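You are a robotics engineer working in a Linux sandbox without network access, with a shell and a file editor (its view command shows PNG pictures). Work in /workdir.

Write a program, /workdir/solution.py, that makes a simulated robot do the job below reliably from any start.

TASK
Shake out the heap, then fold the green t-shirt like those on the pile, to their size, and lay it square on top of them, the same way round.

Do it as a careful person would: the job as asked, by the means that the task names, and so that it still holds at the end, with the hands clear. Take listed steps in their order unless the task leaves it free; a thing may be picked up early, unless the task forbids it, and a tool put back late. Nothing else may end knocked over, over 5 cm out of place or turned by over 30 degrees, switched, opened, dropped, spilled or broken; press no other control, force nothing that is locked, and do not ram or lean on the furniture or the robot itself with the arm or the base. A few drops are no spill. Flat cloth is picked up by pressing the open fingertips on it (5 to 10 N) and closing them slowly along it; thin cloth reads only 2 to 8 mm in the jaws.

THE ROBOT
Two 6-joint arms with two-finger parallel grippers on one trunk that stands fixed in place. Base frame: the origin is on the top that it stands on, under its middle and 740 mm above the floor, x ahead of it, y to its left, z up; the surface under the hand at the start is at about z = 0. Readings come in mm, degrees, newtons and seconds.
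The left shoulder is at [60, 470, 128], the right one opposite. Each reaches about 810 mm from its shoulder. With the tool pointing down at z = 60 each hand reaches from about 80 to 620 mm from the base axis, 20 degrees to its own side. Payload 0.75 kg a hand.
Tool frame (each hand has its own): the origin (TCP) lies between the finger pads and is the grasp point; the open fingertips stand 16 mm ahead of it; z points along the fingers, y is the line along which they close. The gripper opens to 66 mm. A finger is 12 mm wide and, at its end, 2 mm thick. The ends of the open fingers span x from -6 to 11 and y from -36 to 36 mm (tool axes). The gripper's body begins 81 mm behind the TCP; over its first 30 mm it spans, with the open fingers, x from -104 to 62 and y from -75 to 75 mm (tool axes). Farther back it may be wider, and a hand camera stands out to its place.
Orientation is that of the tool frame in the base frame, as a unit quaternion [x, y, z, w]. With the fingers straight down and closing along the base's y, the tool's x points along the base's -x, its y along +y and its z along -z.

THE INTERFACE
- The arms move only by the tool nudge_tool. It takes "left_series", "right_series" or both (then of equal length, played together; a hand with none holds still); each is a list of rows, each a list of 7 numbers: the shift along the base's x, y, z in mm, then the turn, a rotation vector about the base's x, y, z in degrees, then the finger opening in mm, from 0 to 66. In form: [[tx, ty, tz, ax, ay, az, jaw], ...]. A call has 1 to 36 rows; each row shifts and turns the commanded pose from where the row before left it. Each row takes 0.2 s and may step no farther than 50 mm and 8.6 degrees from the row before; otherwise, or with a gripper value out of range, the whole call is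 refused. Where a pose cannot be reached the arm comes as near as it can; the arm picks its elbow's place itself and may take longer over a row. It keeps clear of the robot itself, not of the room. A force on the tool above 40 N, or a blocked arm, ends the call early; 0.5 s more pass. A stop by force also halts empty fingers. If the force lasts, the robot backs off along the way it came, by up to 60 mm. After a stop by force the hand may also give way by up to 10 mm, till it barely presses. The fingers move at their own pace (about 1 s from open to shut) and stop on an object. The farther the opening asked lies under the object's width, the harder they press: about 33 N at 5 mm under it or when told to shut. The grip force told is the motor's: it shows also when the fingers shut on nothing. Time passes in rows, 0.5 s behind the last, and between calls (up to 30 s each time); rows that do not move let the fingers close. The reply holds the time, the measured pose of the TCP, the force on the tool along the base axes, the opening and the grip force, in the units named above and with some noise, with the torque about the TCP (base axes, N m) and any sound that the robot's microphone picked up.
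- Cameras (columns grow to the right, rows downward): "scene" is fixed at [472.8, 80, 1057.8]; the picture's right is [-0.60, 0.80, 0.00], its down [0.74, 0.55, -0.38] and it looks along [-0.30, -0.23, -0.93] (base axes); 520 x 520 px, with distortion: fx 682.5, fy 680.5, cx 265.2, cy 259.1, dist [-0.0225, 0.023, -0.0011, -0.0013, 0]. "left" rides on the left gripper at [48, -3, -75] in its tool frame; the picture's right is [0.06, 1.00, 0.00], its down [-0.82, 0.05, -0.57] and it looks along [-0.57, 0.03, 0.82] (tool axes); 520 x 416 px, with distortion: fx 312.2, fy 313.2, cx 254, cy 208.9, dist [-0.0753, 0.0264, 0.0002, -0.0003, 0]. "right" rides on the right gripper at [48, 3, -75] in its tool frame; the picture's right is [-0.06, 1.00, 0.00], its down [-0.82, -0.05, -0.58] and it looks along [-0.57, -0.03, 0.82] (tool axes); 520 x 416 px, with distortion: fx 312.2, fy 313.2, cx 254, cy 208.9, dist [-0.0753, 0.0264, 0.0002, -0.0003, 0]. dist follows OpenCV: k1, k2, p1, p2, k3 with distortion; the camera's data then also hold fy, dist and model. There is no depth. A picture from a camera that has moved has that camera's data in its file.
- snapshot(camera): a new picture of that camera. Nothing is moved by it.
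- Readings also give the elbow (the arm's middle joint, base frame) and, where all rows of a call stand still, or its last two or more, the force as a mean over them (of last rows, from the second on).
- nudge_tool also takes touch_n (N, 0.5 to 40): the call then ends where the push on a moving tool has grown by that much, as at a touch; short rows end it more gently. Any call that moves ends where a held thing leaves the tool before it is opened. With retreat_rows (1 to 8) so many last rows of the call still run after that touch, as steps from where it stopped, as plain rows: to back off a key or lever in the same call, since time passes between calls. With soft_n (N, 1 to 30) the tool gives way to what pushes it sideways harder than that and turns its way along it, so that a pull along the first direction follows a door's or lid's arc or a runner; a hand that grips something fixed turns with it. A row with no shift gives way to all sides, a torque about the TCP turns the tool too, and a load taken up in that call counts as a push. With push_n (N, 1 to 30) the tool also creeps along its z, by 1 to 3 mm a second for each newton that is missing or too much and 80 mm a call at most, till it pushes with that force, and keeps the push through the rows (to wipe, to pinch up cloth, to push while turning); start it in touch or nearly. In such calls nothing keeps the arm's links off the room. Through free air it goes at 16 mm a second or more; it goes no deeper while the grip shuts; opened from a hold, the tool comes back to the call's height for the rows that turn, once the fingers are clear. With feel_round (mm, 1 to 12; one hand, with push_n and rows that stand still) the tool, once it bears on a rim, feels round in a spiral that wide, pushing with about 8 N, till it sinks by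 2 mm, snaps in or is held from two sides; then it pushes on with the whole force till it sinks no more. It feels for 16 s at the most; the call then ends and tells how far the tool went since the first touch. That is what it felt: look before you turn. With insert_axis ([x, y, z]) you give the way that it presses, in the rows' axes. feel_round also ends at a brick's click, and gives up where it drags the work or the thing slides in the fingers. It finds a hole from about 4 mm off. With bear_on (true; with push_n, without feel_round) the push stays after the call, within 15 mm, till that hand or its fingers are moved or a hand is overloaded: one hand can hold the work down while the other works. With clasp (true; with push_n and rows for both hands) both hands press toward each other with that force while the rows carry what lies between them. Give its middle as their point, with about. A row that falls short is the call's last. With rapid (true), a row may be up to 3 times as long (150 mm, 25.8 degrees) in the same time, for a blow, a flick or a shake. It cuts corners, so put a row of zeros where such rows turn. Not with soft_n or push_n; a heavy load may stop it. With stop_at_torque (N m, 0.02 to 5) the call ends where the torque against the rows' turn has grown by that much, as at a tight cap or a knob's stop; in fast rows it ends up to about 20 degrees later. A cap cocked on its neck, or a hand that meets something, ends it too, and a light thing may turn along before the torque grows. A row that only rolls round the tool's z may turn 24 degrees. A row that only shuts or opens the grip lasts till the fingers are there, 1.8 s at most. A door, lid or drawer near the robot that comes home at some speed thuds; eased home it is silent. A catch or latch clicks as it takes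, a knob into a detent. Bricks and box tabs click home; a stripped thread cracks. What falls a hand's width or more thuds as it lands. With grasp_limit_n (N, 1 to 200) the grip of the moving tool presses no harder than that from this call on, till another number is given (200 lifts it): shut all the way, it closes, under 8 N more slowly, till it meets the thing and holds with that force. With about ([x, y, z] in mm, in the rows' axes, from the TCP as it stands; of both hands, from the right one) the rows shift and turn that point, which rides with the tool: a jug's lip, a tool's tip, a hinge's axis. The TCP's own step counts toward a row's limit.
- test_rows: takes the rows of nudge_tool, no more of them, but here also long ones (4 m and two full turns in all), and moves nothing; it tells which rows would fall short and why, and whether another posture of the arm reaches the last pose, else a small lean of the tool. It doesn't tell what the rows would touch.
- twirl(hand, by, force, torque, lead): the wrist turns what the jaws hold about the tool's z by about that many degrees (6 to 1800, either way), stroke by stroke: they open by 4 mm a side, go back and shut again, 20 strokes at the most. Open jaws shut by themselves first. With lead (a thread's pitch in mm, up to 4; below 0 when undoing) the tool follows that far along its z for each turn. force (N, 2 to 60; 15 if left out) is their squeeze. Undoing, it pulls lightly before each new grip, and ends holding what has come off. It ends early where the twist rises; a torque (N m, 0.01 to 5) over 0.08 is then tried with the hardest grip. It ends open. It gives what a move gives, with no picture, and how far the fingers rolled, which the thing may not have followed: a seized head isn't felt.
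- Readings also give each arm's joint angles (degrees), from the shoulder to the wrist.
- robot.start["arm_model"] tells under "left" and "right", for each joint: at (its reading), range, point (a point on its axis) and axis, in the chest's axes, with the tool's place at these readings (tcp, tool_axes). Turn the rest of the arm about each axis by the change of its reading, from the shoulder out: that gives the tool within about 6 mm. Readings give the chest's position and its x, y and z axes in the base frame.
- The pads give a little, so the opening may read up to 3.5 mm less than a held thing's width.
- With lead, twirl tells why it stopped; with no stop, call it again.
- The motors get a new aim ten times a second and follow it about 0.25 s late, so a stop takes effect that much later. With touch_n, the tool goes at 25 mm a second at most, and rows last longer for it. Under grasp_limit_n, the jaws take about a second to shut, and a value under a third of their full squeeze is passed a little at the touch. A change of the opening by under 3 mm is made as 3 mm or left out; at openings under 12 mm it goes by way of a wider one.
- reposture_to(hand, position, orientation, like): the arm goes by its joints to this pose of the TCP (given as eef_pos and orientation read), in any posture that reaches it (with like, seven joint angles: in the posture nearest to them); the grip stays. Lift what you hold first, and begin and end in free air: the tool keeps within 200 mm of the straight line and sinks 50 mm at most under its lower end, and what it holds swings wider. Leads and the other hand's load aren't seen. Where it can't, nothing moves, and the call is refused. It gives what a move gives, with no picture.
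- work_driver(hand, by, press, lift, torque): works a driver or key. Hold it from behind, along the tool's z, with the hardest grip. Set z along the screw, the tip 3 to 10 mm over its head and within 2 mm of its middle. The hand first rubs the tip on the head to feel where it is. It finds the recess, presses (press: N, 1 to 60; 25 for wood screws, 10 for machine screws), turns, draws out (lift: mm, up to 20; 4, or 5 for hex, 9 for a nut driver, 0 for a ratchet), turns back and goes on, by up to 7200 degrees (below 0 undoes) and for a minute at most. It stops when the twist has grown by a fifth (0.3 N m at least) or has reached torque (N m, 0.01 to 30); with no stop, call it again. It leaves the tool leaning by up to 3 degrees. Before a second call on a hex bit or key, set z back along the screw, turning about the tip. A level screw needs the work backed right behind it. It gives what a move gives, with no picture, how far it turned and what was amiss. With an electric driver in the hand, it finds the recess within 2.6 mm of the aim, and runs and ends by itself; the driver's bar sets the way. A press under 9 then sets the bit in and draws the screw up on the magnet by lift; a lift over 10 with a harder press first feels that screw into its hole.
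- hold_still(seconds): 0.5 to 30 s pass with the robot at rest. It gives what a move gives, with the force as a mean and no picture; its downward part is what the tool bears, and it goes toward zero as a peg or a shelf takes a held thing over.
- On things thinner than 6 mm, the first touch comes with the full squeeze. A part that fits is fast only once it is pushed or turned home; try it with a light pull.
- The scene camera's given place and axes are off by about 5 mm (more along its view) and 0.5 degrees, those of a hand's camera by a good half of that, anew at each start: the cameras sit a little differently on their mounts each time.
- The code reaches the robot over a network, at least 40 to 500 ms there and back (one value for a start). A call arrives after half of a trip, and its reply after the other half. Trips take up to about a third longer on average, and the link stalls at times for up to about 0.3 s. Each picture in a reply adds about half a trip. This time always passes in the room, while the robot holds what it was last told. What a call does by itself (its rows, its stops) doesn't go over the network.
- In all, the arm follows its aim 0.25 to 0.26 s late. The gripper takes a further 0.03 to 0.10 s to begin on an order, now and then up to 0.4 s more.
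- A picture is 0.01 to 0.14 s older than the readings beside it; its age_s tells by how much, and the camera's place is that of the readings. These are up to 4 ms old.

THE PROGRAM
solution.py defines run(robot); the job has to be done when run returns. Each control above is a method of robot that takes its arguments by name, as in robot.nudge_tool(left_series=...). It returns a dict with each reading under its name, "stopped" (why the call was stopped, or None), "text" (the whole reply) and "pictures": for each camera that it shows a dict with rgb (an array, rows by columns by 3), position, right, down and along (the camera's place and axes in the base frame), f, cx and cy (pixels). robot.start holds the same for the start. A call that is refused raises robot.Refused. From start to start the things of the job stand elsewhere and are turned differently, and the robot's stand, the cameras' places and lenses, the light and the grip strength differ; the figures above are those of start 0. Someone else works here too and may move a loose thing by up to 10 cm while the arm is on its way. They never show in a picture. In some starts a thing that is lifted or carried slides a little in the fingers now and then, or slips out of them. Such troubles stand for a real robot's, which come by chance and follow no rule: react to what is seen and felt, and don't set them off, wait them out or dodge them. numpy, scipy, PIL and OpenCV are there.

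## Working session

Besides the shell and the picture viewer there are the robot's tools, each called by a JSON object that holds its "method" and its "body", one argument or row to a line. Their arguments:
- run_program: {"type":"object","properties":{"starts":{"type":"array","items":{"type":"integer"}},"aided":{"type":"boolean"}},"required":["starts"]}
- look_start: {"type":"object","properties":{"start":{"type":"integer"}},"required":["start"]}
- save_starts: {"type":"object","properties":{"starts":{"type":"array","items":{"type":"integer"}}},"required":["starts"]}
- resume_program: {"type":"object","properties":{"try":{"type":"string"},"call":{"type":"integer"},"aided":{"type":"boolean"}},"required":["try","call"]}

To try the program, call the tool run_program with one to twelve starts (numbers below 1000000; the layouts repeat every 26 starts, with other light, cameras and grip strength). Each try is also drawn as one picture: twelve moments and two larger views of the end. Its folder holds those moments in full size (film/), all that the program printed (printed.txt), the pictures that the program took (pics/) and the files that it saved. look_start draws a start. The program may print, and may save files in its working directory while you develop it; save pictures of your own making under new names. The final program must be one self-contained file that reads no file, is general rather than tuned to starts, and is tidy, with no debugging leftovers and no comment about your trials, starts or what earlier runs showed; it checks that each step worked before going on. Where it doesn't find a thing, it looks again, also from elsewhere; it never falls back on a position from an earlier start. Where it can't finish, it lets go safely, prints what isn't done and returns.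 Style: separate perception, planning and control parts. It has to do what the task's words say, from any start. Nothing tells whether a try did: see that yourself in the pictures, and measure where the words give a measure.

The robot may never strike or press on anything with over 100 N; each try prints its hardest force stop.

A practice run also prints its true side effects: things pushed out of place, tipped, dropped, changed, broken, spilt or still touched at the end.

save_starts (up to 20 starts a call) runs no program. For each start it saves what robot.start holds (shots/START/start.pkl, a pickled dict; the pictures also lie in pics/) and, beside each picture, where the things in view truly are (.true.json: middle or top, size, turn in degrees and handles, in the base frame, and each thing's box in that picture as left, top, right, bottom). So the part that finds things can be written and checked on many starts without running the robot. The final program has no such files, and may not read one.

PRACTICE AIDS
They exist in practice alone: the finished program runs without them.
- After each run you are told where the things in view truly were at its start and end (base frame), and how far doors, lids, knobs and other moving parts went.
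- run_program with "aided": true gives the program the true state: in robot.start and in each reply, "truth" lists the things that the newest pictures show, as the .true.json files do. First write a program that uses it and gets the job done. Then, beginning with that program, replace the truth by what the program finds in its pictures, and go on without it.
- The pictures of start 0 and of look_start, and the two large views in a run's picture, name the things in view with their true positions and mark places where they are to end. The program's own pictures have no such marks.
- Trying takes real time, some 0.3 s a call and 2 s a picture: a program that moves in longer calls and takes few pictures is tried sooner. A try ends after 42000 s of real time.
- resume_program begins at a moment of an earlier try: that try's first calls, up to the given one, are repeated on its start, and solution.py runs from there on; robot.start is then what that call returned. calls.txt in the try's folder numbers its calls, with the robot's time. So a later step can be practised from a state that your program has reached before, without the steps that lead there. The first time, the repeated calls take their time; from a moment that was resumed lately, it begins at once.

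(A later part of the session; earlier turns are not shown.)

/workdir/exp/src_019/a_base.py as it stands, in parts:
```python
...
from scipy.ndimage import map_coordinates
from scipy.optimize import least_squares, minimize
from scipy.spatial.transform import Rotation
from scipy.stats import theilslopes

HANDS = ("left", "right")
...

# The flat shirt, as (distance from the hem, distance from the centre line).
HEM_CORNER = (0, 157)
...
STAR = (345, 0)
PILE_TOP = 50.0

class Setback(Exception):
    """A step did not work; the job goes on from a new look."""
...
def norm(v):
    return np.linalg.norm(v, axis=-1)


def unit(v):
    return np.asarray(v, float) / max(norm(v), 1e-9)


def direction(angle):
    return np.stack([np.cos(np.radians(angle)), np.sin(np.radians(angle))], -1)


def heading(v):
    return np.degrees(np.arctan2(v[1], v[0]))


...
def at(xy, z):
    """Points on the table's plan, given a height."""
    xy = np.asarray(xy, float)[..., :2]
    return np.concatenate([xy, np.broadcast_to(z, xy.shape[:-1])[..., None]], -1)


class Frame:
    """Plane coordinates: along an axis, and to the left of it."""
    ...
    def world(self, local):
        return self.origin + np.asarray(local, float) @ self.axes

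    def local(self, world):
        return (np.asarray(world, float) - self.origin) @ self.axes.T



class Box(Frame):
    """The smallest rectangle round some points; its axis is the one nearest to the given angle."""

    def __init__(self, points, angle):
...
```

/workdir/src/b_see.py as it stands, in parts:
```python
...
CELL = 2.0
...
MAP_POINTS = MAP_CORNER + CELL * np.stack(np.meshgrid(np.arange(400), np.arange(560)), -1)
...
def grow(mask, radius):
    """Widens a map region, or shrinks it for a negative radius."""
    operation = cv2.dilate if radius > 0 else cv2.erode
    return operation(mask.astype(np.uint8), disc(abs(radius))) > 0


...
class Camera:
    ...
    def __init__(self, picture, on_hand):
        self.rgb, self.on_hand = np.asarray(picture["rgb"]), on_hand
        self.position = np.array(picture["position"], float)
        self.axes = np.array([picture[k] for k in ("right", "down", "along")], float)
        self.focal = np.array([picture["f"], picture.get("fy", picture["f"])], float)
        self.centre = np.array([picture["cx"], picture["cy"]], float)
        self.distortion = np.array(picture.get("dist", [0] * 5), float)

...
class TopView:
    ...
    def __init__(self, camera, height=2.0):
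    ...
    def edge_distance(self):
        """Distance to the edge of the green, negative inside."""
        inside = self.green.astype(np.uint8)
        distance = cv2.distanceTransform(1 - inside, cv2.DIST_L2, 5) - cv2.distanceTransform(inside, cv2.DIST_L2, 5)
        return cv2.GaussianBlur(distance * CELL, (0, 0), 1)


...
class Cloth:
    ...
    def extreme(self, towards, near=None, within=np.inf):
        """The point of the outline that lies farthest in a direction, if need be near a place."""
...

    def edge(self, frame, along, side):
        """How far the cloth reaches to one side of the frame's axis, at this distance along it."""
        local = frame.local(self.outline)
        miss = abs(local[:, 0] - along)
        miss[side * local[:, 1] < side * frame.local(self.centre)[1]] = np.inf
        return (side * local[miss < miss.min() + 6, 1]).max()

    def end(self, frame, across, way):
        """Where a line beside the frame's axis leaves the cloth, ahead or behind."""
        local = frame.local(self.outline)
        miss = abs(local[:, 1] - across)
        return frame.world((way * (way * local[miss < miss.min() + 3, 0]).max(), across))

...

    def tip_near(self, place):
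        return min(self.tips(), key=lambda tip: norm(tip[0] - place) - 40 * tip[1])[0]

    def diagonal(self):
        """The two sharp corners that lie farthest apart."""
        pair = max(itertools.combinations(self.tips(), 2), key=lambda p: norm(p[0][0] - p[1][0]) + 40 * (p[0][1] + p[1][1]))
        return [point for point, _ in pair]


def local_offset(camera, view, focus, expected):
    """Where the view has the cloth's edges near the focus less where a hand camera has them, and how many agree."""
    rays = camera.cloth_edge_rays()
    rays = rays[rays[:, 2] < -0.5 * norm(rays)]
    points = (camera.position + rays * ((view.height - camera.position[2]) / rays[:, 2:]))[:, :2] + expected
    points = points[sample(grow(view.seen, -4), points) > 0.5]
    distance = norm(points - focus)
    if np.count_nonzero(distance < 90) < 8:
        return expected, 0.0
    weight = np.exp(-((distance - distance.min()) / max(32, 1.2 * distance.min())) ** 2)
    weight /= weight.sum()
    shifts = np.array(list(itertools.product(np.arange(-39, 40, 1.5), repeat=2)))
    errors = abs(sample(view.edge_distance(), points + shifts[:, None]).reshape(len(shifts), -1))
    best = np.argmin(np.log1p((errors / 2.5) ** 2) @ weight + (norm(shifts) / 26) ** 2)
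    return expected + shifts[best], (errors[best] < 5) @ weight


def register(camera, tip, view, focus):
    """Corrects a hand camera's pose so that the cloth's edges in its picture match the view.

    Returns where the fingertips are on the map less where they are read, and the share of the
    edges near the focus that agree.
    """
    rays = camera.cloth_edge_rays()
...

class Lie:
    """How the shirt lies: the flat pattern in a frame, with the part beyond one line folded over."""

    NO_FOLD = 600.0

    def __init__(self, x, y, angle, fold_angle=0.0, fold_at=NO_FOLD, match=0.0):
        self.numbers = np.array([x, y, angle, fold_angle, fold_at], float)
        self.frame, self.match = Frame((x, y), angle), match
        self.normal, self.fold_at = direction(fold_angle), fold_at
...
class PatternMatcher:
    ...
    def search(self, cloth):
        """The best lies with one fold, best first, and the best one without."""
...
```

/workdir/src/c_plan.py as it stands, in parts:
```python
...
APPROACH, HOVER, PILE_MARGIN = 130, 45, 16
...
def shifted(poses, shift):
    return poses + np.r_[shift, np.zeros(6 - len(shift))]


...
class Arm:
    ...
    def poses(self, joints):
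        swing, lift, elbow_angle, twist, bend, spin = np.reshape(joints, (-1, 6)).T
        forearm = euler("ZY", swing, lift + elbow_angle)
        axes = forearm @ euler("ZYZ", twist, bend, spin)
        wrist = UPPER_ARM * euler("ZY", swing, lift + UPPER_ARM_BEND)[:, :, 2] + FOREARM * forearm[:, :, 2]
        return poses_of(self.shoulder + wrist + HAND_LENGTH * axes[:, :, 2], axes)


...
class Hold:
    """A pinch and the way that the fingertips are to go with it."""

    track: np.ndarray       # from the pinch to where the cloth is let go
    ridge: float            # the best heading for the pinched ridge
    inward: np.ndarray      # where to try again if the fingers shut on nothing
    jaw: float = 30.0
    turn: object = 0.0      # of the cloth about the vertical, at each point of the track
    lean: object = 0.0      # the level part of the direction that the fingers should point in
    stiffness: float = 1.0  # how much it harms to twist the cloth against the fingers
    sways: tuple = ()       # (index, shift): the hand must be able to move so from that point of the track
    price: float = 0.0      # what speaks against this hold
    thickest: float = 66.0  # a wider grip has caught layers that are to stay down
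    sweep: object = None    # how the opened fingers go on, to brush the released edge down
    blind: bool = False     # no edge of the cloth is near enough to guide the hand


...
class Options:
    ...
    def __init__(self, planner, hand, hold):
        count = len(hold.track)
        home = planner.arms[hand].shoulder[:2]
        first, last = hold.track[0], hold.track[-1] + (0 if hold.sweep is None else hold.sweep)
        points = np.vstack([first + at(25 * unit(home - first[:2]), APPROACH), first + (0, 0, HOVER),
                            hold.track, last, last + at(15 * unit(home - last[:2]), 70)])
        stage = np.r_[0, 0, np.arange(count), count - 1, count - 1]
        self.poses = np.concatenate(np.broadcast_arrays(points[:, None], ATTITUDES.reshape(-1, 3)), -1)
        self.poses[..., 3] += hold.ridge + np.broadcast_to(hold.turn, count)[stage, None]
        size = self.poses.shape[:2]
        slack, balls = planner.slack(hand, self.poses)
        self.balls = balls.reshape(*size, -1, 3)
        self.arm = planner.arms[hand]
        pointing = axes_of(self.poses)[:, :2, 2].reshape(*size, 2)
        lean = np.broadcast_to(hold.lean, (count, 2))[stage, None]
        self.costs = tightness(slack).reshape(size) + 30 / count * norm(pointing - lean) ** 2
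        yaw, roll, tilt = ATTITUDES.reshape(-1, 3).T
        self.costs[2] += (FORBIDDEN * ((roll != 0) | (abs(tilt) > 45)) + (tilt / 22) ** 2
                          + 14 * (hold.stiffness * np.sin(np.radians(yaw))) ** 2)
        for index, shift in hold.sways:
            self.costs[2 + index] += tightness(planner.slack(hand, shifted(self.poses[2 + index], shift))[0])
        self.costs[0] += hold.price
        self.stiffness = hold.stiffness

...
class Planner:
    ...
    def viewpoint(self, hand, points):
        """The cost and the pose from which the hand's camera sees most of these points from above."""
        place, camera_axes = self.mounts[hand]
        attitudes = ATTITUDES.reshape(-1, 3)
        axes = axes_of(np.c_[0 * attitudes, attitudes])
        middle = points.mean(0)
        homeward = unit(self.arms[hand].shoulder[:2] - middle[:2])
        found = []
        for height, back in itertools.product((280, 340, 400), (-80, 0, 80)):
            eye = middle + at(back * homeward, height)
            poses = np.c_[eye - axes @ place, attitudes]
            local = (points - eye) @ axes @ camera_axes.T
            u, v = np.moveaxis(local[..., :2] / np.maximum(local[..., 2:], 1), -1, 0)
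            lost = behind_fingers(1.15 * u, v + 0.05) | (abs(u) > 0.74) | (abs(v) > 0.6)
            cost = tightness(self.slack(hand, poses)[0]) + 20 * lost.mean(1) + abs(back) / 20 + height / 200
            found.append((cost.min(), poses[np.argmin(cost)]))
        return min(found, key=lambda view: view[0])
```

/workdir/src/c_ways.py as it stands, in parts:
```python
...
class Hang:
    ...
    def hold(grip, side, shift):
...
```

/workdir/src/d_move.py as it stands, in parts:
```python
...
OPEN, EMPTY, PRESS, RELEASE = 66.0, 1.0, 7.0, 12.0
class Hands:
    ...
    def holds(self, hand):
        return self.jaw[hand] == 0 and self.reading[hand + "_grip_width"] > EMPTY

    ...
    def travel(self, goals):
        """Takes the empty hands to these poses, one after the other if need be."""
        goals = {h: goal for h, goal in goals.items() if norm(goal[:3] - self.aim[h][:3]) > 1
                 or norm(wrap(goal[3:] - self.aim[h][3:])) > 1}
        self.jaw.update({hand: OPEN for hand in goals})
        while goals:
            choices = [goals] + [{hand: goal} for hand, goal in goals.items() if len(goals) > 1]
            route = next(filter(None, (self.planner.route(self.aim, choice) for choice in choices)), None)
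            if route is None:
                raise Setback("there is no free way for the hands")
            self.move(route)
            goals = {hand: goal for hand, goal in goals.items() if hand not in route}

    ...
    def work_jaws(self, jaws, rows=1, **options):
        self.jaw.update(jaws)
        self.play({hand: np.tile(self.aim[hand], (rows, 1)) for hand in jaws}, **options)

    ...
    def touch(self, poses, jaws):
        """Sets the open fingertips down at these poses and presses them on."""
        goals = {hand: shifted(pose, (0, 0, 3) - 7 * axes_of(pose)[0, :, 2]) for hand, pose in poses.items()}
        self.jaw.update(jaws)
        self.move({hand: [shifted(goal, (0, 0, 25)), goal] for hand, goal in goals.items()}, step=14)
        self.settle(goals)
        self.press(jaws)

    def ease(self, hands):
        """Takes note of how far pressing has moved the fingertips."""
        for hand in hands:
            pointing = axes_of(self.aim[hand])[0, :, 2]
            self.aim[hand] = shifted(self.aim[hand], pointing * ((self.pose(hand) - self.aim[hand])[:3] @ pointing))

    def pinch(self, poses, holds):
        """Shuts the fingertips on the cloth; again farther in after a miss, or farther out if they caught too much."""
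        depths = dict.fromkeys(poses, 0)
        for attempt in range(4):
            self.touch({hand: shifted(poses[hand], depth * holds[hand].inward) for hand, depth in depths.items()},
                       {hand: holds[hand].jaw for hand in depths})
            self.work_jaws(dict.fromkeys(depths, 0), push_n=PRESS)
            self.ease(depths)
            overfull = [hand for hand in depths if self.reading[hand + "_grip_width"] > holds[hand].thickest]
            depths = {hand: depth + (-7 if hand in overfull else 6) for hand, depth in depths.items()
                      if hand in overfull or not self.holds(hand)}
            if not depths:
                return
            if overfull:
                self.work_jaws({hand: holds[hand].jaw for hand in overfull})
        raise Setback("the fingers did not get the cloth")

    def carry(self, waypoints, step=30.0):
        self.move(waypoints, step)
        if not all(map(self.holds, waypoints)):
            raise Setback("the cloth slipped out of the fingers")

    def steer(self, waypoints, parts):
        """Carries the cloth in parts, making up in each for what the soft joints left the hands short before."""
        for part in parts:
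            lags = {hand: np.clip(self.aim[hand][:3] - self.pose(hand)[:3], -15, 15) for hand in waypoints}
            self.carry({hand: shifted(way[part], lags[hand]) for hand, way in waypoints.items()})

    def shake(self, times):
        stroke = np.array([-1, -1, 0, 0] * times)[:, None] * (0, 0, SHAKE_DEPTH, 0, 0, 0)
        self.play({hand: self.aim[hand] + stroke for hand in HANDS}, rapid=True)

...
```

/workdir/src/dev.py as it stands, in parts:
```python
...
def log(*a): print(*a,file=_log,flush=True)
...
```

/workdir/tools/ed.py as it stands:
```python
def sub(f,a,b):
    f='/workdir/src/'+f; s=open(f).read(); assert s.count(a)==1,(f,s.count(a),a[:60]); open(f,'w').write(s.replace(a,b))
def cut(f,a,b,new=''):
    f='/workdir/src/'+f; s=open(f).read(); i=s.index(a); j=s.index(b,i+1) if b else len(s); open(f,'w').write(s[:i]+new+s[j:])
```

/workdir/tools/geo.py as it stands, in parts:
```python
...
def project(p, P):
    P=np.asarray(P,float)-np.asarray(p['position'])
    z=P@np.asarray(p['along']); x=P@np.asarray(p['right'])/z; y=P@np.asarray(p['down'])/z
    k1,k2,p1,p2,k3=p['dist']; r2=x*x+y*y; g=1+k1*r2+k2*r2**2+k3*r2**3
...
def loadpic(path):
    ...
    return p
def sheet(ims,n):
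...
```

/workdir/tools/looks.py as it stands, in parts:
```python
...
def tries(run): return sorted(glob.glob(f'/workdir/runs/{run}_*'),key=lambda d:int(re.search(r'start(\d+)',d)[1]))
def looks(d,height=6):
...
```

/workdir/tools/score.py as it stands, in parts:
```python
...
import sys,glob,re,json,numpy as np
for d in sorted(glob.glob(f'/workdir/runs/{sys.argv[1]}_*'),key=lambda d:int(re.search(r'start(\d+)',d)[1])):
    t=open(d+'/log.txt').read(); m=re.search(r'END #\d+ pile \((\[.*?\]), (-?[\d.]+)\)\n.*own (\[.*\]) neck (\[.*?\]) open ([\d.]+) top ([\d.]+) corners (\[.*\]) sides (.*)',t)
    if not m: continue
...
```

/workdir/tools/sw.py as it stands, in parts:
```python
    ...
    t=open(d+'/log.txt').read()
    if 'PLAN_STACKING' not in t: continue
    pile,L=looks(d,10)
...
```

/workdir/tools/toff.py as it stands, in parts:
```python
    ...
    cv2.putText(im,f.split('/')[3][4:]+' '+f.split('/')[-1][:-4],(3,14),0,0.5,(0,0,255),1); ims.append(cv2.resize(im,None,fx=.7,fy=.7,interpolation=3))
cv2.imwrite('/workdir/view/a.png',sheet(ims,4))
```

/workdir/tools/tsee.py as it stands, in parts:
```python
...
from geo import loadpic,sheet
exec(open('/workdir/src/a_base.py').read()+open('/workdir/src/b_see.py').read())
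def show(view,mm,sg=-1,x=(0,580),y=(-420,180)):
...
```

```bash
cd /workdir && ls runs/020_start20/pics | tail -8; cat runs/020_start20/printed.txt | head; tail -3 runs/020_start20/calls.txt | cut -c1-300; python -c "
import json;print(json.dumps(json.load(open('shots/20/pics/000_scene.true.json')))[:3000])"
```

```text
095_scene.json
095_scene.png
096_right.json
096_right.png
114_left.json
114_left.png
124_scene.json
124_scene.png
99 195.7 s nudge_tool
100 198.1 s nudge_tool
101 198.2 s snapshot
{"time_s": 0.0, "things": [{"name": "green t-shirt", "centre": [199.0, -159.0, 32.0], "corners": [[299.0, -212.0, 4.0], [154.0, -40.0, 8.0], [101.0, -113.0, 2.0], [268.0, -260.0, 3.0]], "top_z": 111.0, "own_corners": [[278.0, -156.0, 1.0], [206.0, -163.0, 1.0], [152.0, -60.0, 1.0], [252.0, -237.0, 1.0]], "lies_open": 0.21, "neck": [116.0, -135.0, 5.0], "box": [193, 231, 327, 324]}, {"name": "folded green t-shirt", "centre": [341.0, 348.0, 39.0], "size": [189.0, 229.0, 21.0], "yaw": 108.0, "tilt": 0, "foot_top_z": [29.0, 50.0], "box": [2, 37, 106, 154]}, {"name": "folded green t-shirt", "centre": [332.0, 335.0, 18.0], "size": [189.0, 229.0, 21.0], "yaw": 105.0, "tilt": 0, "foot_top_z": [6.0, 30.0], "box": [20, 56, 114, 161]}, {"name": "pile board", "centre": [337.0, 342.0, 4.0], "size": [220.0, 260.0, 8.0], "yaw": 107.0, "tilt": 0, "foot_top_z": [0.0, 8.0], "box": [11, 35, 130, 177]}]}
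```

View /workdir/runs/020_start20/film.png

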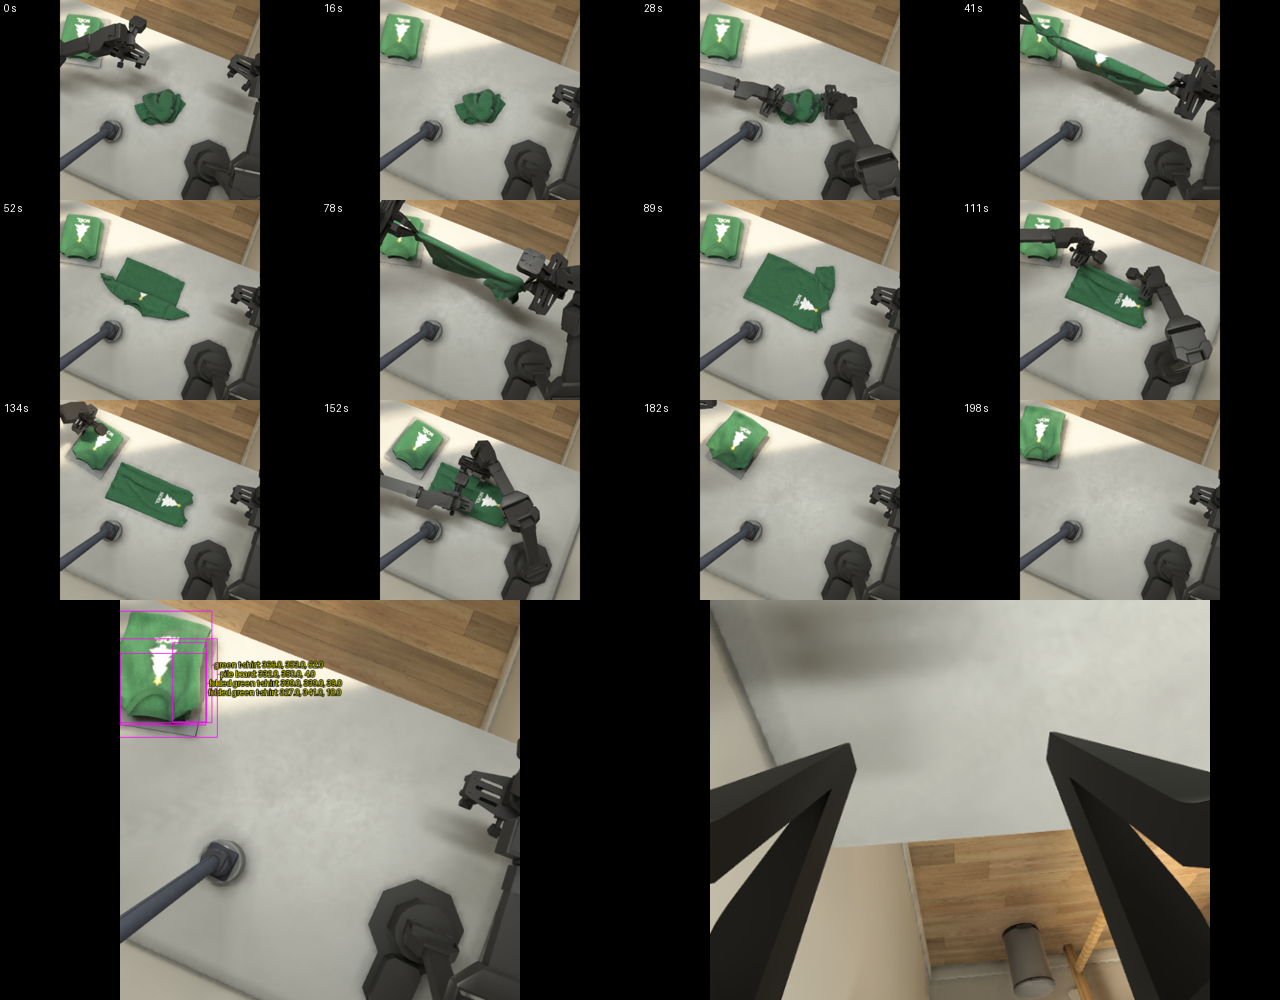

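```bash
cd /workdir/tools && cat > ts.py <<'E'
"""ts.py run: true corners of the strip before stacking, in a frame on its neck (collar direction = +)"""
import sys,glob,re,numpy as np
for d in sorted(glob.glob(f'/workdir/runs/{sys.argv[1]}_*'),key=lambda d:int(re.search(r'start(\d+)',d)[1])):
    t=open(d+'/log.txt').read()
    if 'PLAN_STACKING' not in t: continue
    i=t.index('PLAN_STACKING'); m=list(re.finditer(r'own (\[.*\]) neck (\[.*?\]) open ([\d.]+) top ([\d.]+) corners (\[.*\]) sides (.*)',t[:i]))[-1]
    a=np.radians(float(re.search(r'PLAN_STACKING \(\[.*?\], (-?[\d.]+)',t)[1])); K=np.array(eval(m[5])); c=K.mean(0)
    R=np.array([[np.cos(a),np.sin(a)],[-np.sin(a),np.cos(a)]]); L=lambda s:np.round((np.array(eval(s))[...,:2]-c)@R.T).astype(int).tolist()
    print(d.split('start')[1],'corners',sorted(L(m[5])),'own',L(m[1]),'neck',L(m[2]),'open',m[3],'top',m[4])
E
python ts.py 020; python score.py 020
```

```text
5 corners [[-203, -98], [-203, 96], [199, -89], [207, 92]] own [[-209, 57], [-204, -44], [118, 27], [124, -40]] neck [216, 1] open 0.54 top 29.0
9 corners [[-215, -96], [-202, 91], [199, 88], [218, -83]] own [[-197, 23], [-217, -54], [105, 61], [142, -22]] neck [209, -30] open 0.52 top 29.0
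12 corners [[-212, -94], [-207, 85], [193, 88], [226, -78]] own [[-209, 37], [-211, -38], [98, 41], [141, -30]] neck [209, -26] open 0.52 top 25.0
15 corners [[-208, 96], [-204, -96], [197, 91], [216, -91]] own [[-212, 54], [-197, -23], [130, 35], [131, -38]] neck [218, -16] open 0.54 top 23.0
17 corners [[-209, -91], [-202, 93], [203, 87], [209, -89]] own [[-209, 38], [-198, -59], [102, 37], [140, -47]] neck [214, -9] open 0.52 top 25.0
20 corners [[-197, -97], [-193, 101], [191, 79], [199, -83]] own [[-193, 44], [-196, -51], [111, 14], [143, -42]] neck [164, -18] open 0.5 top 38.0
22 corners [[-206, -103], [-204, 94], [201, 94], [210, -86]] own [[-202, 26], [-208, -66], [127, 52], [144, -29]] neck [216, -1] open 0.54 top 23.0
23 corners [[-207, 94], [-206, -98], [198, 94], [215, -90]] own [[-209, 42], [-208, -43], [120, 59], [142, -36]] neck [215, -11] open 0.52 top 23.0
24 corners [[-213, -88], [-201, 87], [196, 80], [218, -79]] own [[-200, 31], [-211, -27], [100, 58], [148, -28]] neck [207, -26] open 0.51 top 30.0
5 corners [[-131, 81], [-122, -86], [73, -73], [-9, 171]] sides [152, 168, 195, 258] own [[55, 46], [70, -21], [-7, 27], [30, 115]] neck [73, 30] open 0.3 top 91.0
9 corners [[-126, 89], [-123, -72], [60, -112], [69, 107]] sides [196, 161, 188, 219] own [[55, 46], [61, -67], [53, 6], [35, -20]] neck [87, -9] open 0.29 top 87.0
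12 corners [[-114, -73], [71, -127], [73, 102], [-123, 88]] sides [161, 193, 229, 196] own [[65, 57], [78, -91], [50, -24], [54, 29]] neck [91, -3] open 0.32 top 86.0
15 corners [[-114, -99], [52, -142], [71, 67], [-116, 68]] sides [167, 172, 210, 188] own [[84, 38], [57, -131], [19, -24], [25, -7]] neck [68, -41] open 0.28 top 96.0
17 corners [[-139, 86], [-119, -83], [73, -101], [43, 108]] sides [183, 170, 193, 212] own [[56, 51], [81, -75], [21, 13], [23, -11]] neck [69, 15] open 0.28 top 87.0
20 corners [[-133, 89], [-130, -101], [89, -106], [73, 107]] sides [207, 190, 220, 214] own [[-8, 47], [21, -87], [24, -18], [51, -13]] neck [114, 2] open 0.35 top 87.0
23 corners [[-110, -71], [69, -106], [74, 103], [-125, 98]] sides [170, 183, 209, 199] own [[75, 92], [75, -97], [35, 25], [47, 99]] neck [74, 14] open 0.32 top 89.0
24 corners [[-131, 70], [-120, -90], [83, -104], [68, 110]] sides [203, 160, 204, 215] own [[38, 83], [32, -104], [30, 6], [60, -1]] neck [98, -15] open 0.31 top 90.0
```

```bash
cd /workdir/tools && export OMP_NUM_THREADS=1; cat > f1.py <<'E'
"""f1.py run starts: tent-laid shirt with planned first fold line, half-folded shirt, strip (collar up)"""
from looks import *
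ims=[]
for st in sys.argv[2:]:
    d=f'/workdir/runs/{sys.argv[1]}_start{st}'; pile,L=looks(d,6); ang=0 if pile.along[0]>0 else 180
    L=[x for x in L if x[1].star is not None][-3:]
    for i,(k,c) in enumerate(L):
        f=Frame(c.star,ang if i==0 else -90); mm=1.25
        A,B=np.meshgrid(np.arange(120,-350 if i else -260,-mm)[:270 if 0 else None],np.arange(250 if i<2 else 130,-250 if i==0 else -120,-mm),indexing='ij')
        from geo import project
        p=loadpic(glob.glob(d+f'/pics/{k}_scene.png')[0]); P=f.world(np.dstack([A,B])); uv=project(p,np.dstack([P,A*0+6])).astype(np.float32)
        im=cv2.remap(p['rgb'][:,:,::-1].copy(),uv[...,0],uv[...,1],cv2.INTER_CUBIC); im=cv2.convertScaleAbs(im,alpha=1.35)
        for b in(0,-91,91): x=int((B[0,0]-b)/mm); im[::6,x]=(0,0,255)
        im=cv2.copyMakeBorder(im,0,376-im.shape[0],0,0,0); cv2.putText(im,st,(3,14),0,.5,(0,0,255),1)
        if i==0: row=[]
        row.append(im)
    ims.append(np.hstack(row))
cv2.imwrite('/workdir/view/a.png',sheet(ims,2))
E
python f1.py 020 9 24 12 17 5 22
```

```text
(no output)
```

View /workdir/view/a.png

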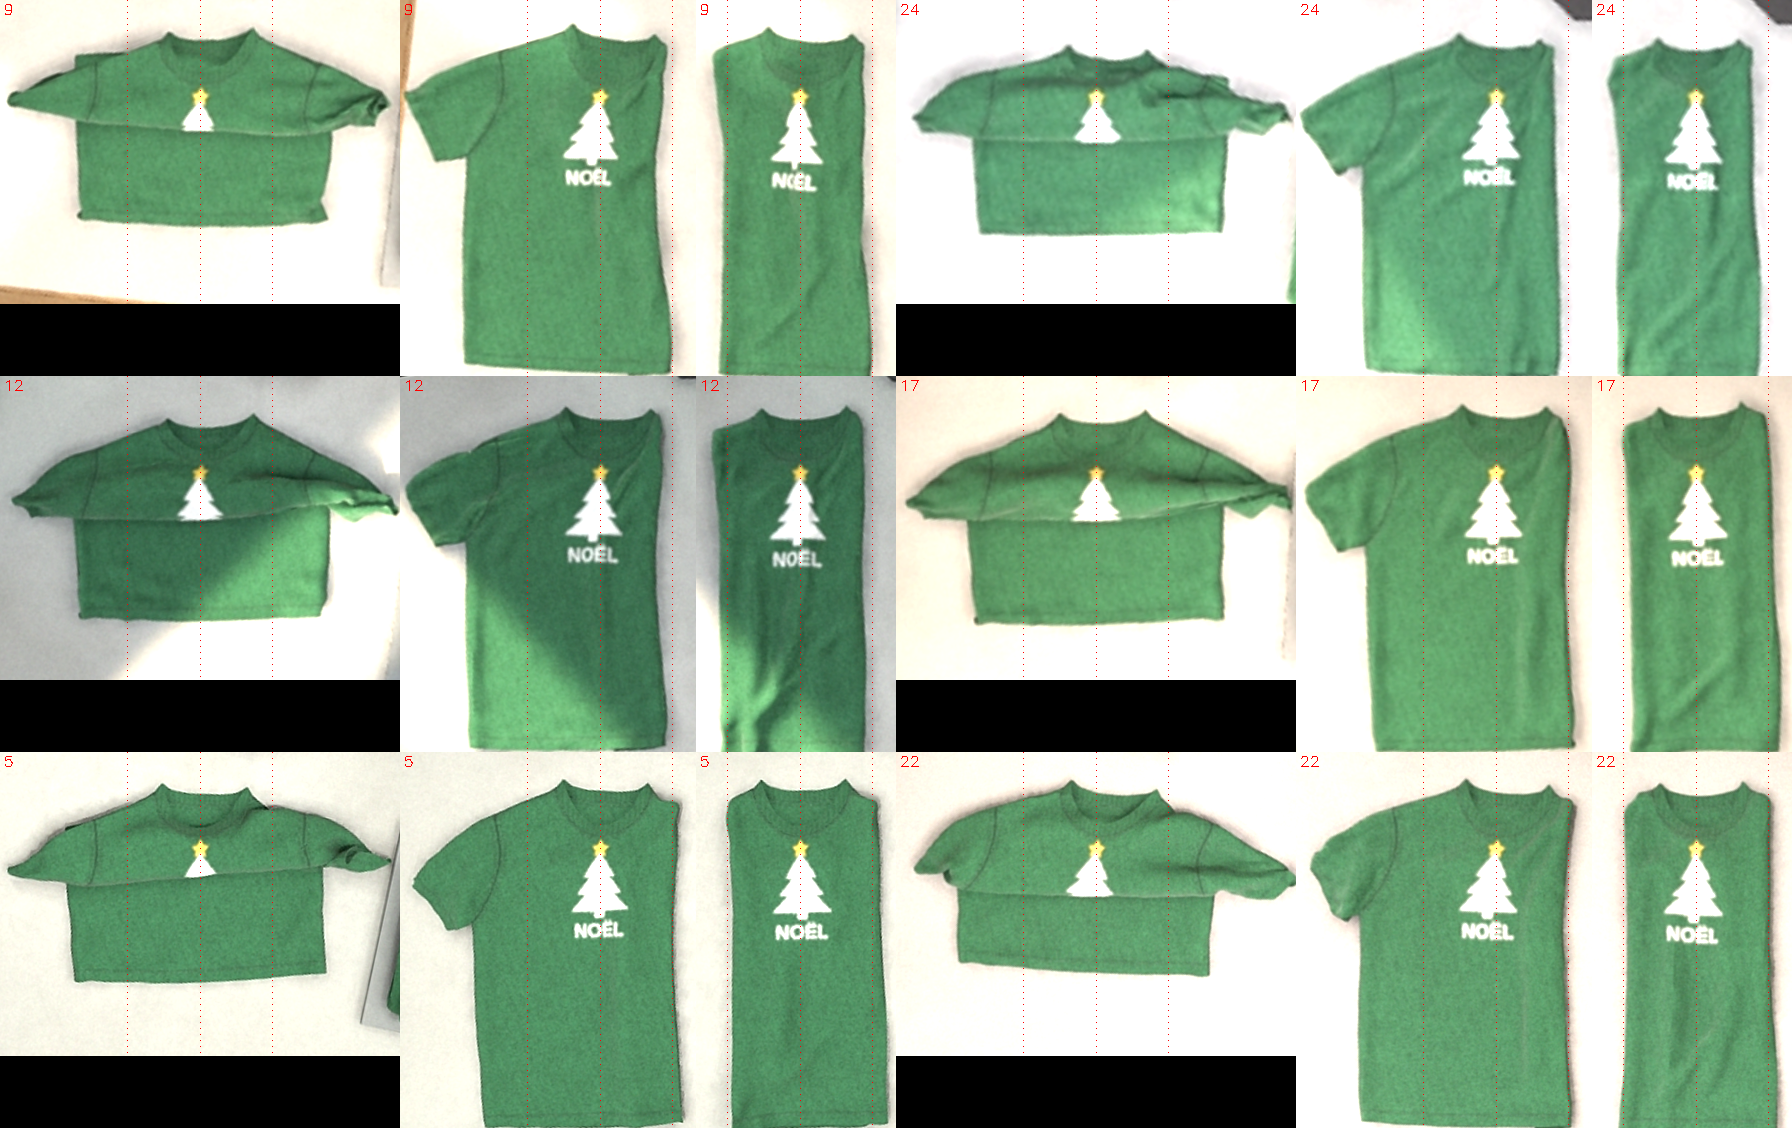

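```bash
cd /workdir && cp -r src exp/src_020 && cd tools && export OMP_NUM_THREADS=1; python - <<'E'
from ed import *
sub('b_see.py','''    def edge(self, frame, along, side):
        """How far the cloth reaches to one side of the frame's axis, at this distance along it."""
        local = frame.local(self.outline)
        miss = abs(local[:, 0] - along)
        miss[side * local[:, 1] < side * frame.local(self.centre)[1]] = np.inf
        return (side * local[miss < miss.min() + 6, 1]).max()

''','''    def collar(self, angle):
        """A frame between the tips of the collar, if they show about this way from the print's star."""
        if self.star is None:
            return None
        for _ in range(2):
            frame = Frame(self.star, angle)
            tips = [self.extreme(frame.along, frame.world((78, 54 * side)), 36) for side in (1, -1)]
            middle = np.mean(tips, 0)
            angle = heading(unit(middle - self.star) + direction(heading(tips[0] - tips[1]) - 90))
        return Frame(middle, angle) if 85 < norm(tips[0] - tips[1]) < 128 and 52 < norm(middle - self.star) < 100 else None

''')
E
cat > tcol.py <<'E'
from looks import *
from geo import project
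ims=[]
for run in sys.argv[1:]:
  for d in tries(run):
    try: pile,L=looks(d,6)
    except Exception: continue
    ang=0 if pile.along[0]>0 else 180
    for k,c in L:
        if c.star is None: continue
        b=Box(c.outline,0); a=ang if abs(c.star[1]-c.centre[1])<45 else np.sign(c.star[1]-c.centre[1])*90
        if a!=ang and run!='020': continue
        f=Frame(c.star,a); mm=2.2; A,B=np.meshgrid(np.arange(120,-60,-mm),np.arange(150,-150,-mm),indexing='ij')
        p=loadpic(glob.glob(d+f'/pics/{k}_scene.png')[0]); uv=project(p,np.dstack([f.world(np.dstack([A,B])),A*0+6])).astype(np.float32)
        im=cv2.convertScaleAbs(cv2.remap(p['rgb'][:,:,::-1].copy(),uv[...,0],uv[...,1],cv2.INTER_CUBIC),alpha=1.3); col=c.collar(a)
        px=lambda q:(int((150-f.local(q)[1])/mm),int((120-f.local(q)[0])/mm))
        if col is not None:
            cv2.line(im,px(col.world((0,54))),px(col.world((0,-54))),(0,0,255),1)
            for s in(1,-1): cv2.circle(im,px(c.end(col,92*s,1)),2,(255,0,0),-1)
        cv2.putText(im,run[1:]+'/'+d.split('start')[1]+'/'+k,(1,9),0,.33,(0,0,255),1); ims.append(im)
cv2.imwrite('/workdir/view/a.png',sheet(ims,10))
E
python tcol.py 017 019 020
```

```text
(no output)
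```

View /workdir/view/a.png

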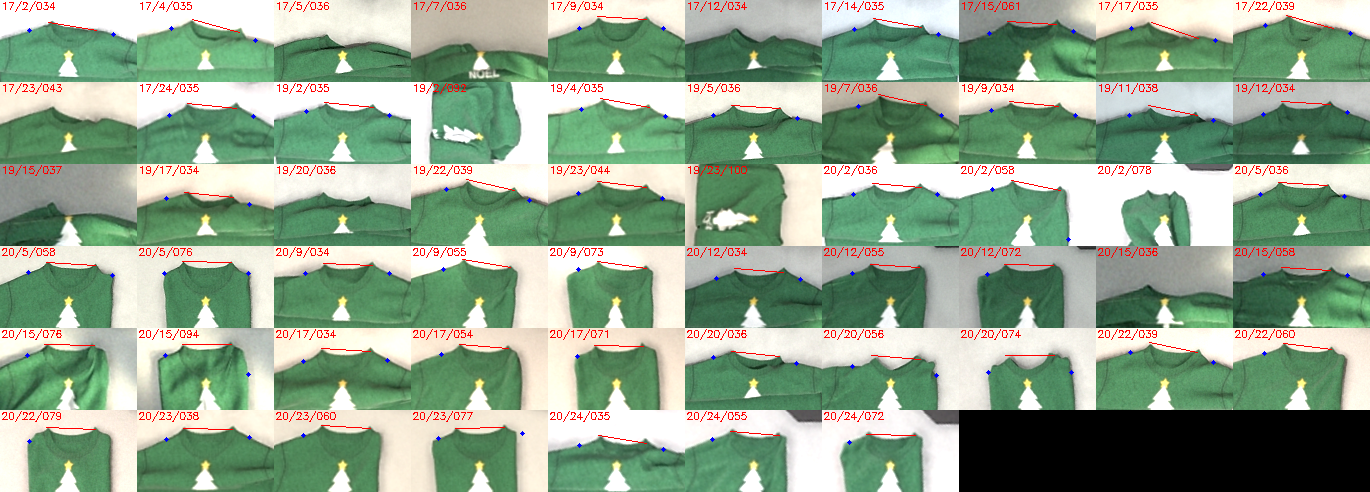

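```bash
cd /workdir/tools && export OMP_NUM_THREADS=1; python - <<'E'
from ed import *
# ---------------- base
cut('a_base.py','# The flat shirt, as','PILE_TOP = 50.0','''# The flat shirt, from the star on its print: ahead to the collar's tips, aside to those, and out to a sleeve's tip.
COLLAR_AHEAD, COLLAR_ASIDE, SLEEVE_OUT = 82, 54, 232
HEM_WIDTH, BODY_WIDTH, DIAGONAL = 304, 310, 500
''')
sub('a_base.py','from scipy.optimize import least_squares, minimize','from scipy.optimize import least_squares')
sub('a_base.py','from scipy.stats import theilslopes\n','')
sub('a_base.py','''        return (np.asarray(world, float) - self.origin) @ self.axes.T

''','''        return (np.asarray(world, float) - self.origin) @ self.axes.T

    def moved(self, shift, turn=0.0):
        other = copy.copy(self)
        Frame.__init__(other, self.origin + shift, self.angle + turn)
        return other
''')
open('/workdir/src/a_base.py','a').write('''
    def grid(self, margin=0, count=7):
        """Points spread evenly over the rectangle."""
        steps = np.linspace(-1, 1, count)
        return self.world(np.array(list(itertools.product(steps, steps))) * (self.size / 2 + margin))

''')
# ---------------- perception
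cut('b_see.py','class Lie:',None)
s=open('/workdir/src/b_see.py').read().rstrip('\n')+'\n\n'; open('/workdir/src/b_see.py','w').write(s)
sub('b_see.py','frame.world((78, 54 * side)), 36)','frame.world((COLLAR_AHEAD, COLLAR_ASIDE * side)), 38)')
sub('b_see.py','''        return cv2.GaussianBlur(distance * CELL, (0, 0), 1)''','''        return cv2.GaussianBlur(np.clip(distance, -500, 500) * CELL, (0, 0), 1)''')
cut('b_see.py','    def tip_near(','def local_offset','''    def diagonal(self):
        """The two sharp corners that lie farthest apart, the left one first."""
        tips = self.tips() + [(self.extreme(towards), 0) for towards in direction(np.array([90, -90]))]
        pair = max(itertools.combinations(tips, 2), key=lambda p: norm(p[0][0] - p[1][0]) + 40 * (p[0][1] + p[1][1]))
        return sorted((point for point, _ in pair), key=lambda point: -point[1])

    def upward(self):
        """The direction in which the print's tree points to its star."""
        printed = MAP_POINTS[grow(self.mask, -4) & ~self.view.green & (norm(MAP_POINTS - self.star) < 40)]
        return unit((self.star - printed).sum(0))

    def sleeve_tips(self):
        """Two corners that lie like the sleeves' tips on both sides of the star, the left one first; or None."""
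        if self.star is None:
            return None
        tips = [point for point, _ in self.tips() if -60 < norm(point - self.star) - SLEEVE_OUT < 35]
        pairs = [(a, b) for a, b in itertools.combinations(tips, 2)
                 if unit(a - self.star) @ unit(b - self.star) < -0.8 and abs(unit(a - b) @ self.upward()) < 0.5]
        pair = max(pairs, key=lambda p: norm(p[0] - p[1]), default=None)
        return pair and sorted(pair, key=lambda point: -point[1])

    def hem(self, frame):
        """A frame on the middle of the hem, if both of its corners show behind the given frame."""
        left, right = (self.extreme(unit(side * frame.across - 1.3 * frame.along)) for side in (1, -1))
        hem = Frame((left + right) / 2, heading(left - right) - 90)
        return hem if abs(norm(left - right) - HEM_WIDTH) < 35 and abs(frame.local(hem.origin)[1]) < 70 else None


''')
# ---------------- planning: arms
sub('c_plan.py','''    thickest: float = 66.0  # a wider grip has caught layers that are to stay down
    sweep: object = None    # how the opened fingers go on, to brush the released edge down
    blind: bool = False     # no edge of the cloth is near enough to guide the hand
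''','''    thinnest: float = 0.0   # a narrower grip has missed some of the layers
    sweep: object = 0.0     # how the opened fingers go on, to brush the released edge down
    peek: object = 0.0      # how far beside the pinch the hand hovers, to see an edge of the cloth
''')
sub('c_plan.py','hold.track[-1] + (0 if hold.sweep is None else hold.sweep)','hold.track[-1] + hold.sweep')
sub('c_plan.py','''        points = np.vstack([first + at(25 * unit(home - first[:2]), APPROACH), first + (0, 0, HOVER),''',
 '''        points = np.vstack([first + at(25 * unit(home - first[:2]), APPROACH), first + hold.peek + (0, 0, HOVER),''')
sub('c_plan.py','''        for height, back in itertools.product((280, 340, 400), (-80, 0, 80)):
            eye = middle + at(back * homeward, height)''','''        for height, aside in itertools.product((280, 340, 400), ((0, 0), (80, 0), (-80, 0), (0, 80), (0, -80))):
            eye = at(homeward.world(aside), middle[2] + height)''')
sub('c_plan.py','homeward = unit(self.arms[hand].shoulder[:2] - middle[:2])','homeward = Frame(middle[:2], heading(self.arms[hand].shoulder - middle))')
sub('c_plan.py','20 * lost.mean(1) + abs(back) / 20 + height / 200','80 * lost.mean(1) + norm(aside) / 20 + height / 200')
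# ---------------- control
sub('d_move.py','self.jaw.update({hand: OPEN for hand in goals})','self.jaw.update({hand: OPEN for hand in goals if not self.holds(hand)})')
sub('d_move.py','Takes the empty hands to these poses','Takes the hands to these poses')
cut('d_move.py','    def pinch(','    def carry(','''    def pinch(self, poses, holds):
        """Shuts the fingertips on the cloth, and again a little farther on where they caught too little."""
        waiting = list(poses)
        for attempt in range(4):
            jaws = {hand: holds[hand].jaw for hand in waiting}
            if attempt:
                self.work_jaws(jaws)
            self.touch({hand: shifted(poses[hand], 6 * attempt * holds[hand].inward) for hand in waiting}, jaws)
            self.work_jaws(dict.fromkeys(waiting, 0), push_n=PRESS)
            self.ease(waiting)
            waiting = [hand for hand in waiting if not self.holds(hand)
                       or attempt < 2 and self.reading[hand + "_grip_width"] < holds[hand].thinnest]
            if not waiting:
                return
        raise Setback("the fingers did not get the cloth")

''')
sub('d_move.py','-15, 15) for hand in waypoints}','-30, 30) for hand in waypoints}')
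sub('d_move.py','self.aim[hand] + stroke for hand in HANDS}','self.aim[hand] + stroke for hand in filter(self.holds, HANDS)}')
E
sed -n '/PLAN_STACKING/,$p' ../runs/020_start15/log.txt | cut -c1-200 | tail -22; grep -h "PILE close" ../runs/0{17,19,20}_start{7,15}/log.txt; python ptest.py pass 1 7 8 15 19 21
```

```text
PLAN_STACKING ([266, 100], -87.9, [436, 195]) ([169, -275], -4.5, [220, 180])
  plan cost inf cpu 0.0
  plan cost 93.3 cpu 2.8 ('r', [216, 106, 2, 0, 22], [46, -317, 100, -24, -33]) ('l', [316, 110, 2, 0, -22], [55, -213, 40, -24, -66])
PLAN_STACKING ([266, 100], -87.9, [436, 195]) ([169, -270], -4.5, [220, 180])
  plan cost inf cpu 0.0
  plan cost 91.4 cpu 2.7 ('r', [216, 106, 2, 0, 22], [47, -312, 100, -12, -33]) ('l', [316, 110, 2, 0, -22], [55, -208, 40, -24, -66])
  offset #77 [216, 106] [9, -9] exp [2, -10] agree 1.00 [260, -98, 2]
  offset #78 [316, 110] [5, -8] exp [8, -16] agree 0.87 [260, -98, 2]
settle #80 t164.6 w2444 | r [209,116,6] c[200,113,12,2,0,22] F[2,5,5] w56.2 | l [314,120,10] c[312,114,12,2,0,-22] F[-3,5,5] w55.8
press #81 t165.6 w2481 | r [209,116,6] c[200,113,12,2,0,22] F[2,8,9] w55.8 | l [314,119,9] c[312,114,12,2,0,-22] F[-1,4,7] w55.8
  shut #82 t167.9 w2577 | r [207,116,6] c[200,113,12,2,0,22] F[-1,-6,9] w6.1 | l [311,115,9] c[312,114,12,2,0,-22] F[-3,3,9] w5.0
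carry #83 t173.5 w2814 | r [294,-326,320] c[293,-331,325,100,12,11] F[-3,1,-3] w5.8 | l [301,-228,302] c[301,-228,325,85,-48,-66] F[-5,12,-4] w4.3
carry #84 t174.3 w2844 | r [291,-330,295] c[288,-337,300,100,12,11] F[4,2,2] w5.8 | l [303,-231,279] c[297,-228,310,85,-48,-66] F[5,-12,2] w4.3
carry #85 t176.2 w2920 | r [199,-323,194] c[200,-331,197,100,12,-22] F[2,6,2] w5.8 | l [204,-218,195] c[205,-218,207,55,-48,-66] F[0,-4,1] w4.7
carry #86 t177.9 w2996 | r [86,-316,89] c[86,-323,88,100,-12,-33] F[0,5,1] w5.8 | l [102,-210,88] c[94,-211,97,40,-24,-66] F[0,0,1] w4.7
carry #87 t178.9 w3035 | r [62,-314,70] c[61,-320,69,100,-12,-33] F[0,4,4] w5.8 | l [81,-211,72] c[62,-210,79,40,-24,-66] F[4,-9,4] w4.7
let_go #89 t181.8 w3156 | r [50,-333,137] c[48,-334,142,100,-12,-33] F[0,0,-3] w17.6 | l [48,-194,123] c[47,-194,152,40,-24,-66] F[3,-10,-3] w16.9
END #93 pile ([167, -267], -4.0)
     tee own [[253, -235, 60], [215, -402, 13], [184, -292, 57], [191, -276, 68]] neck [232, -313, 56] open 0.28 top 96.0 corners [[46, -358], [209, -412], [243, -205], [56, -191]] sides [167, 172, 21
PILE close [206, -264] -4.8 true ([202, -261], -6.0)
PILE close [170, -270] -4.6 true ([167, -267], -4.0)
PILE close [208, -266] -3.1 true ([202, -261], -6.0)
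PILE close [170, -270] -3.8 true ([167, -267], -4.0)
PILE close [206, -264] -5.7 true ([202, -261], -6.0)
PILE close [169, -270] -4.5 true ([167, -267], -4.0)
1 [80, -240] -10 push 0.0 0 cost 121 ('l', [0, 0, -33], [-15, -48, -66], [-45, 0, -66]) ('r', [30, 0, 22], [30, 24, 11], [30, -12, -22])
7 [202, -261] -6 push 0.0 0 cost 97 ('l', [0, 0, -33], [-15, -60, -66], [-45, -24, -66]) ('r', [15, 0, 22], [15, 0, 0], [15, -24, -33])
15 [167, -267] -4 push 0.0 0 cost 91 ('l', [0, 0, -22], [0, -48, -66], [-45, -24, -66]) ('r', [0, 0, 22], [15, 12, 11], [15, -12, -33])
19 [133, -251] -1 push 0.0 0 cost 93 ('l', [0, 0, -33], [-15, -48, -55], [-45, -24, -66]) ('r', [15, 0, 22], [15, 12, 11], [15, -12, -22])
21 [53, -236] 9 push 0.0 0 cost 125 ('l', [0, 0, -22], [-30, -12, -55], [-60, 12, -55]) ('r', [30, 0, 22], [30, 12, 0], [30, -12, -22])
```

```bash
cd /workdir/runs; for s in 5 9 12 17 20 23 24; do echo == $s $(grep "PILE close" 020_start$s/log.txt | tail -1); sed -n '/PLAN_STACKING/,$p' 020_start$s/log.txt | grep -E "shut|carry" | sed -n '1p;3p;4p;6p' | cut -d'|' -f2- | sed 's/F\[[^]]*\]//g'; done
```

```text
== 5 PILE close [320, 272] 169.6 true ([319, 275], 170.0)
 l [196,-94,7] c[199,-90,13,1,0,11]  w5.8 | r [277,-105,-3] c[287,-104,11,1,0,-44]  w5.6
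 l [205,339,297] c[206,346,297,-100,-24,11]  w5.2 | r [191,255,275] c[190,246,310,-85,36,-66]  w2.7
 l [287,318,194] c[291,329,192,-100,-12,11]  w5.2 | r [268,233,191] c[274,227,207,-85,12,-66]  w2.7
 l [429,295,68] c[441,309,72,-100,-12,11]  w5.2 | r [411,211,64] c[428,204,85,-85,24,-66]  w2.7
== 9 PILE close [322, 278] 172.5 true ([328, 283], 172.0)
 l [173,-94,3] c[169,-95,13,1,0,11]  w7.0 | r [282,-93,12] c[288,-96,11,1,0,-44]  w6.2
 l [204,350,297] c[203,346,304,-97,-24,11]  w6.0 | r [192,244,293] c[194,244,310,-82,36,-66]  w5.4
 l [290,335,192] c[291,331,199,-97,-12,11]  w6.0 | r [277,232,190] c[279,231,207,-82,24,-66]  w5.2
 l [433,316,70] c[441,313,83,-97,-12,11]  w6.0 | r [413,217,69] c[428,214,85,-82,36,-66]  w5.2
== 12 PILE close [340, 250] 171.7 true ([347, 259], 173.0)
 l [176,-113,7] c[175,-110,12,0,0,22]  w6.2 | r [286,-105,4] c[290,-104,12,0,0,-22]  w5.9
 l [224,320,297] c[223,325,304,-98,-12,11]  w5.3 | r [207,218,297] c[210,219,310,-83,36,-55]  w5.3
 l [306,309,191] c[310,311,199,-98,-12,11]  w5.3 | r [297,204,194] c[299,205,205,-83,24,-55]  w5.3
 l [452,287,69] c[458,289,81,-98,-12,11]  w5.3 | r [433,186,70] c[441,185,85,-83,24,-55]  w5.3
== 17 PILE close [295, 277] 178.5 true ([302, 280], 177.0)
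 l [181,-90,9] c[181,-88,12,2,0,22]  w6.5 | r [277,-91,2] c[282,-89,12,2,0,-33]  w6.8
 l [170,333,296] c[168,335,298,-92,-24,22]  w6.1 | r [164,231,292] c[168,229,310,-77,48,-55]  w6.5
 l [254,329,193] c[255,332,194,-92,-24,22]  w6.1 | r [253,223,193] c[257,224,207,-77,36,-55]  w6.5
 l [399,326,69] c[406,331,76,-92,-24,22]  w6.5 | r [392,226,65] c[404,225,85,-77,36,-55]  w6.5
== 20 PILE close [343, 256] 170.7 true ([337, 250], 171.0)
 l [186,-70,1] c[188,-69,13,3,0,11]  w6.6 | r [282,-72,0] c[293,-73,12,3,0,-33]  w7.0
 l [229,328,294] c[230,335,300,-99,-12,11]  w6.3 | r [217,223,292] c[222,218,310,-84,36,-55]  w6.4
 l [306,315,192] c[316,319,198,-99,-12,11]  w6.3 | r [295,208,197] c[303,205,207,-84,24,-55]  w6.4
 l [456,290,70] c[467,295,77,-99,-12,11]  w6.3 | r [439,187,69] c[449,186,85,-84,24,-55]  w6.4
== 23 PILE close [275, 276] 164.5 true ([276, 284], 170.0)
 l [173,-102,8] c[175,-102,13,1,0,11]  w6.0 | r [286,-109,-5] c[298,-106,11,1,0,-44]  w6.6
 l [171,370,295] c[169,369,295,-61,-24,11]  w4.9 | r [136,254,274] c[135,248,310,-76,36,-66]  w2.7
 l [250,345,193] c[251,345,192,-61,-24,11]  w4.9 | r [218,221,194] c[220,221,207,-76,12,-66]  w2.6
 l [391,309,70] c[397,305,74,-61,-24,11]  w4.9 | r [356,189,66] c[361,192,85,-76,12,-66]  w2.6
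== 24 PILE close [365, 245] 171.9 true ([363, 242], 172.0)
 l [163,-118,4] c[156,-119,12,-13,0,22]  w5.5 | r [265,-105,-1] c[269,-107,12,2,0,-33]  w5.0
 l [249,315,297] c[249,315,301,-113,-12,11]  w4.7 | r [235,216,276] c[231,210,310,-83,36,-55]  w4.5
 l [330,303,188] c[335,302,196,-113,-12,11]  w4.7 | r [317,193,193] c[316,192,207,-83,24,-55]  w4.4
 l [475,279,70] c[483,279,79,-113,-12,11]  w4.7 | r [452,183,70] c[465,177,84,-83,36,-55]  w4.5
```

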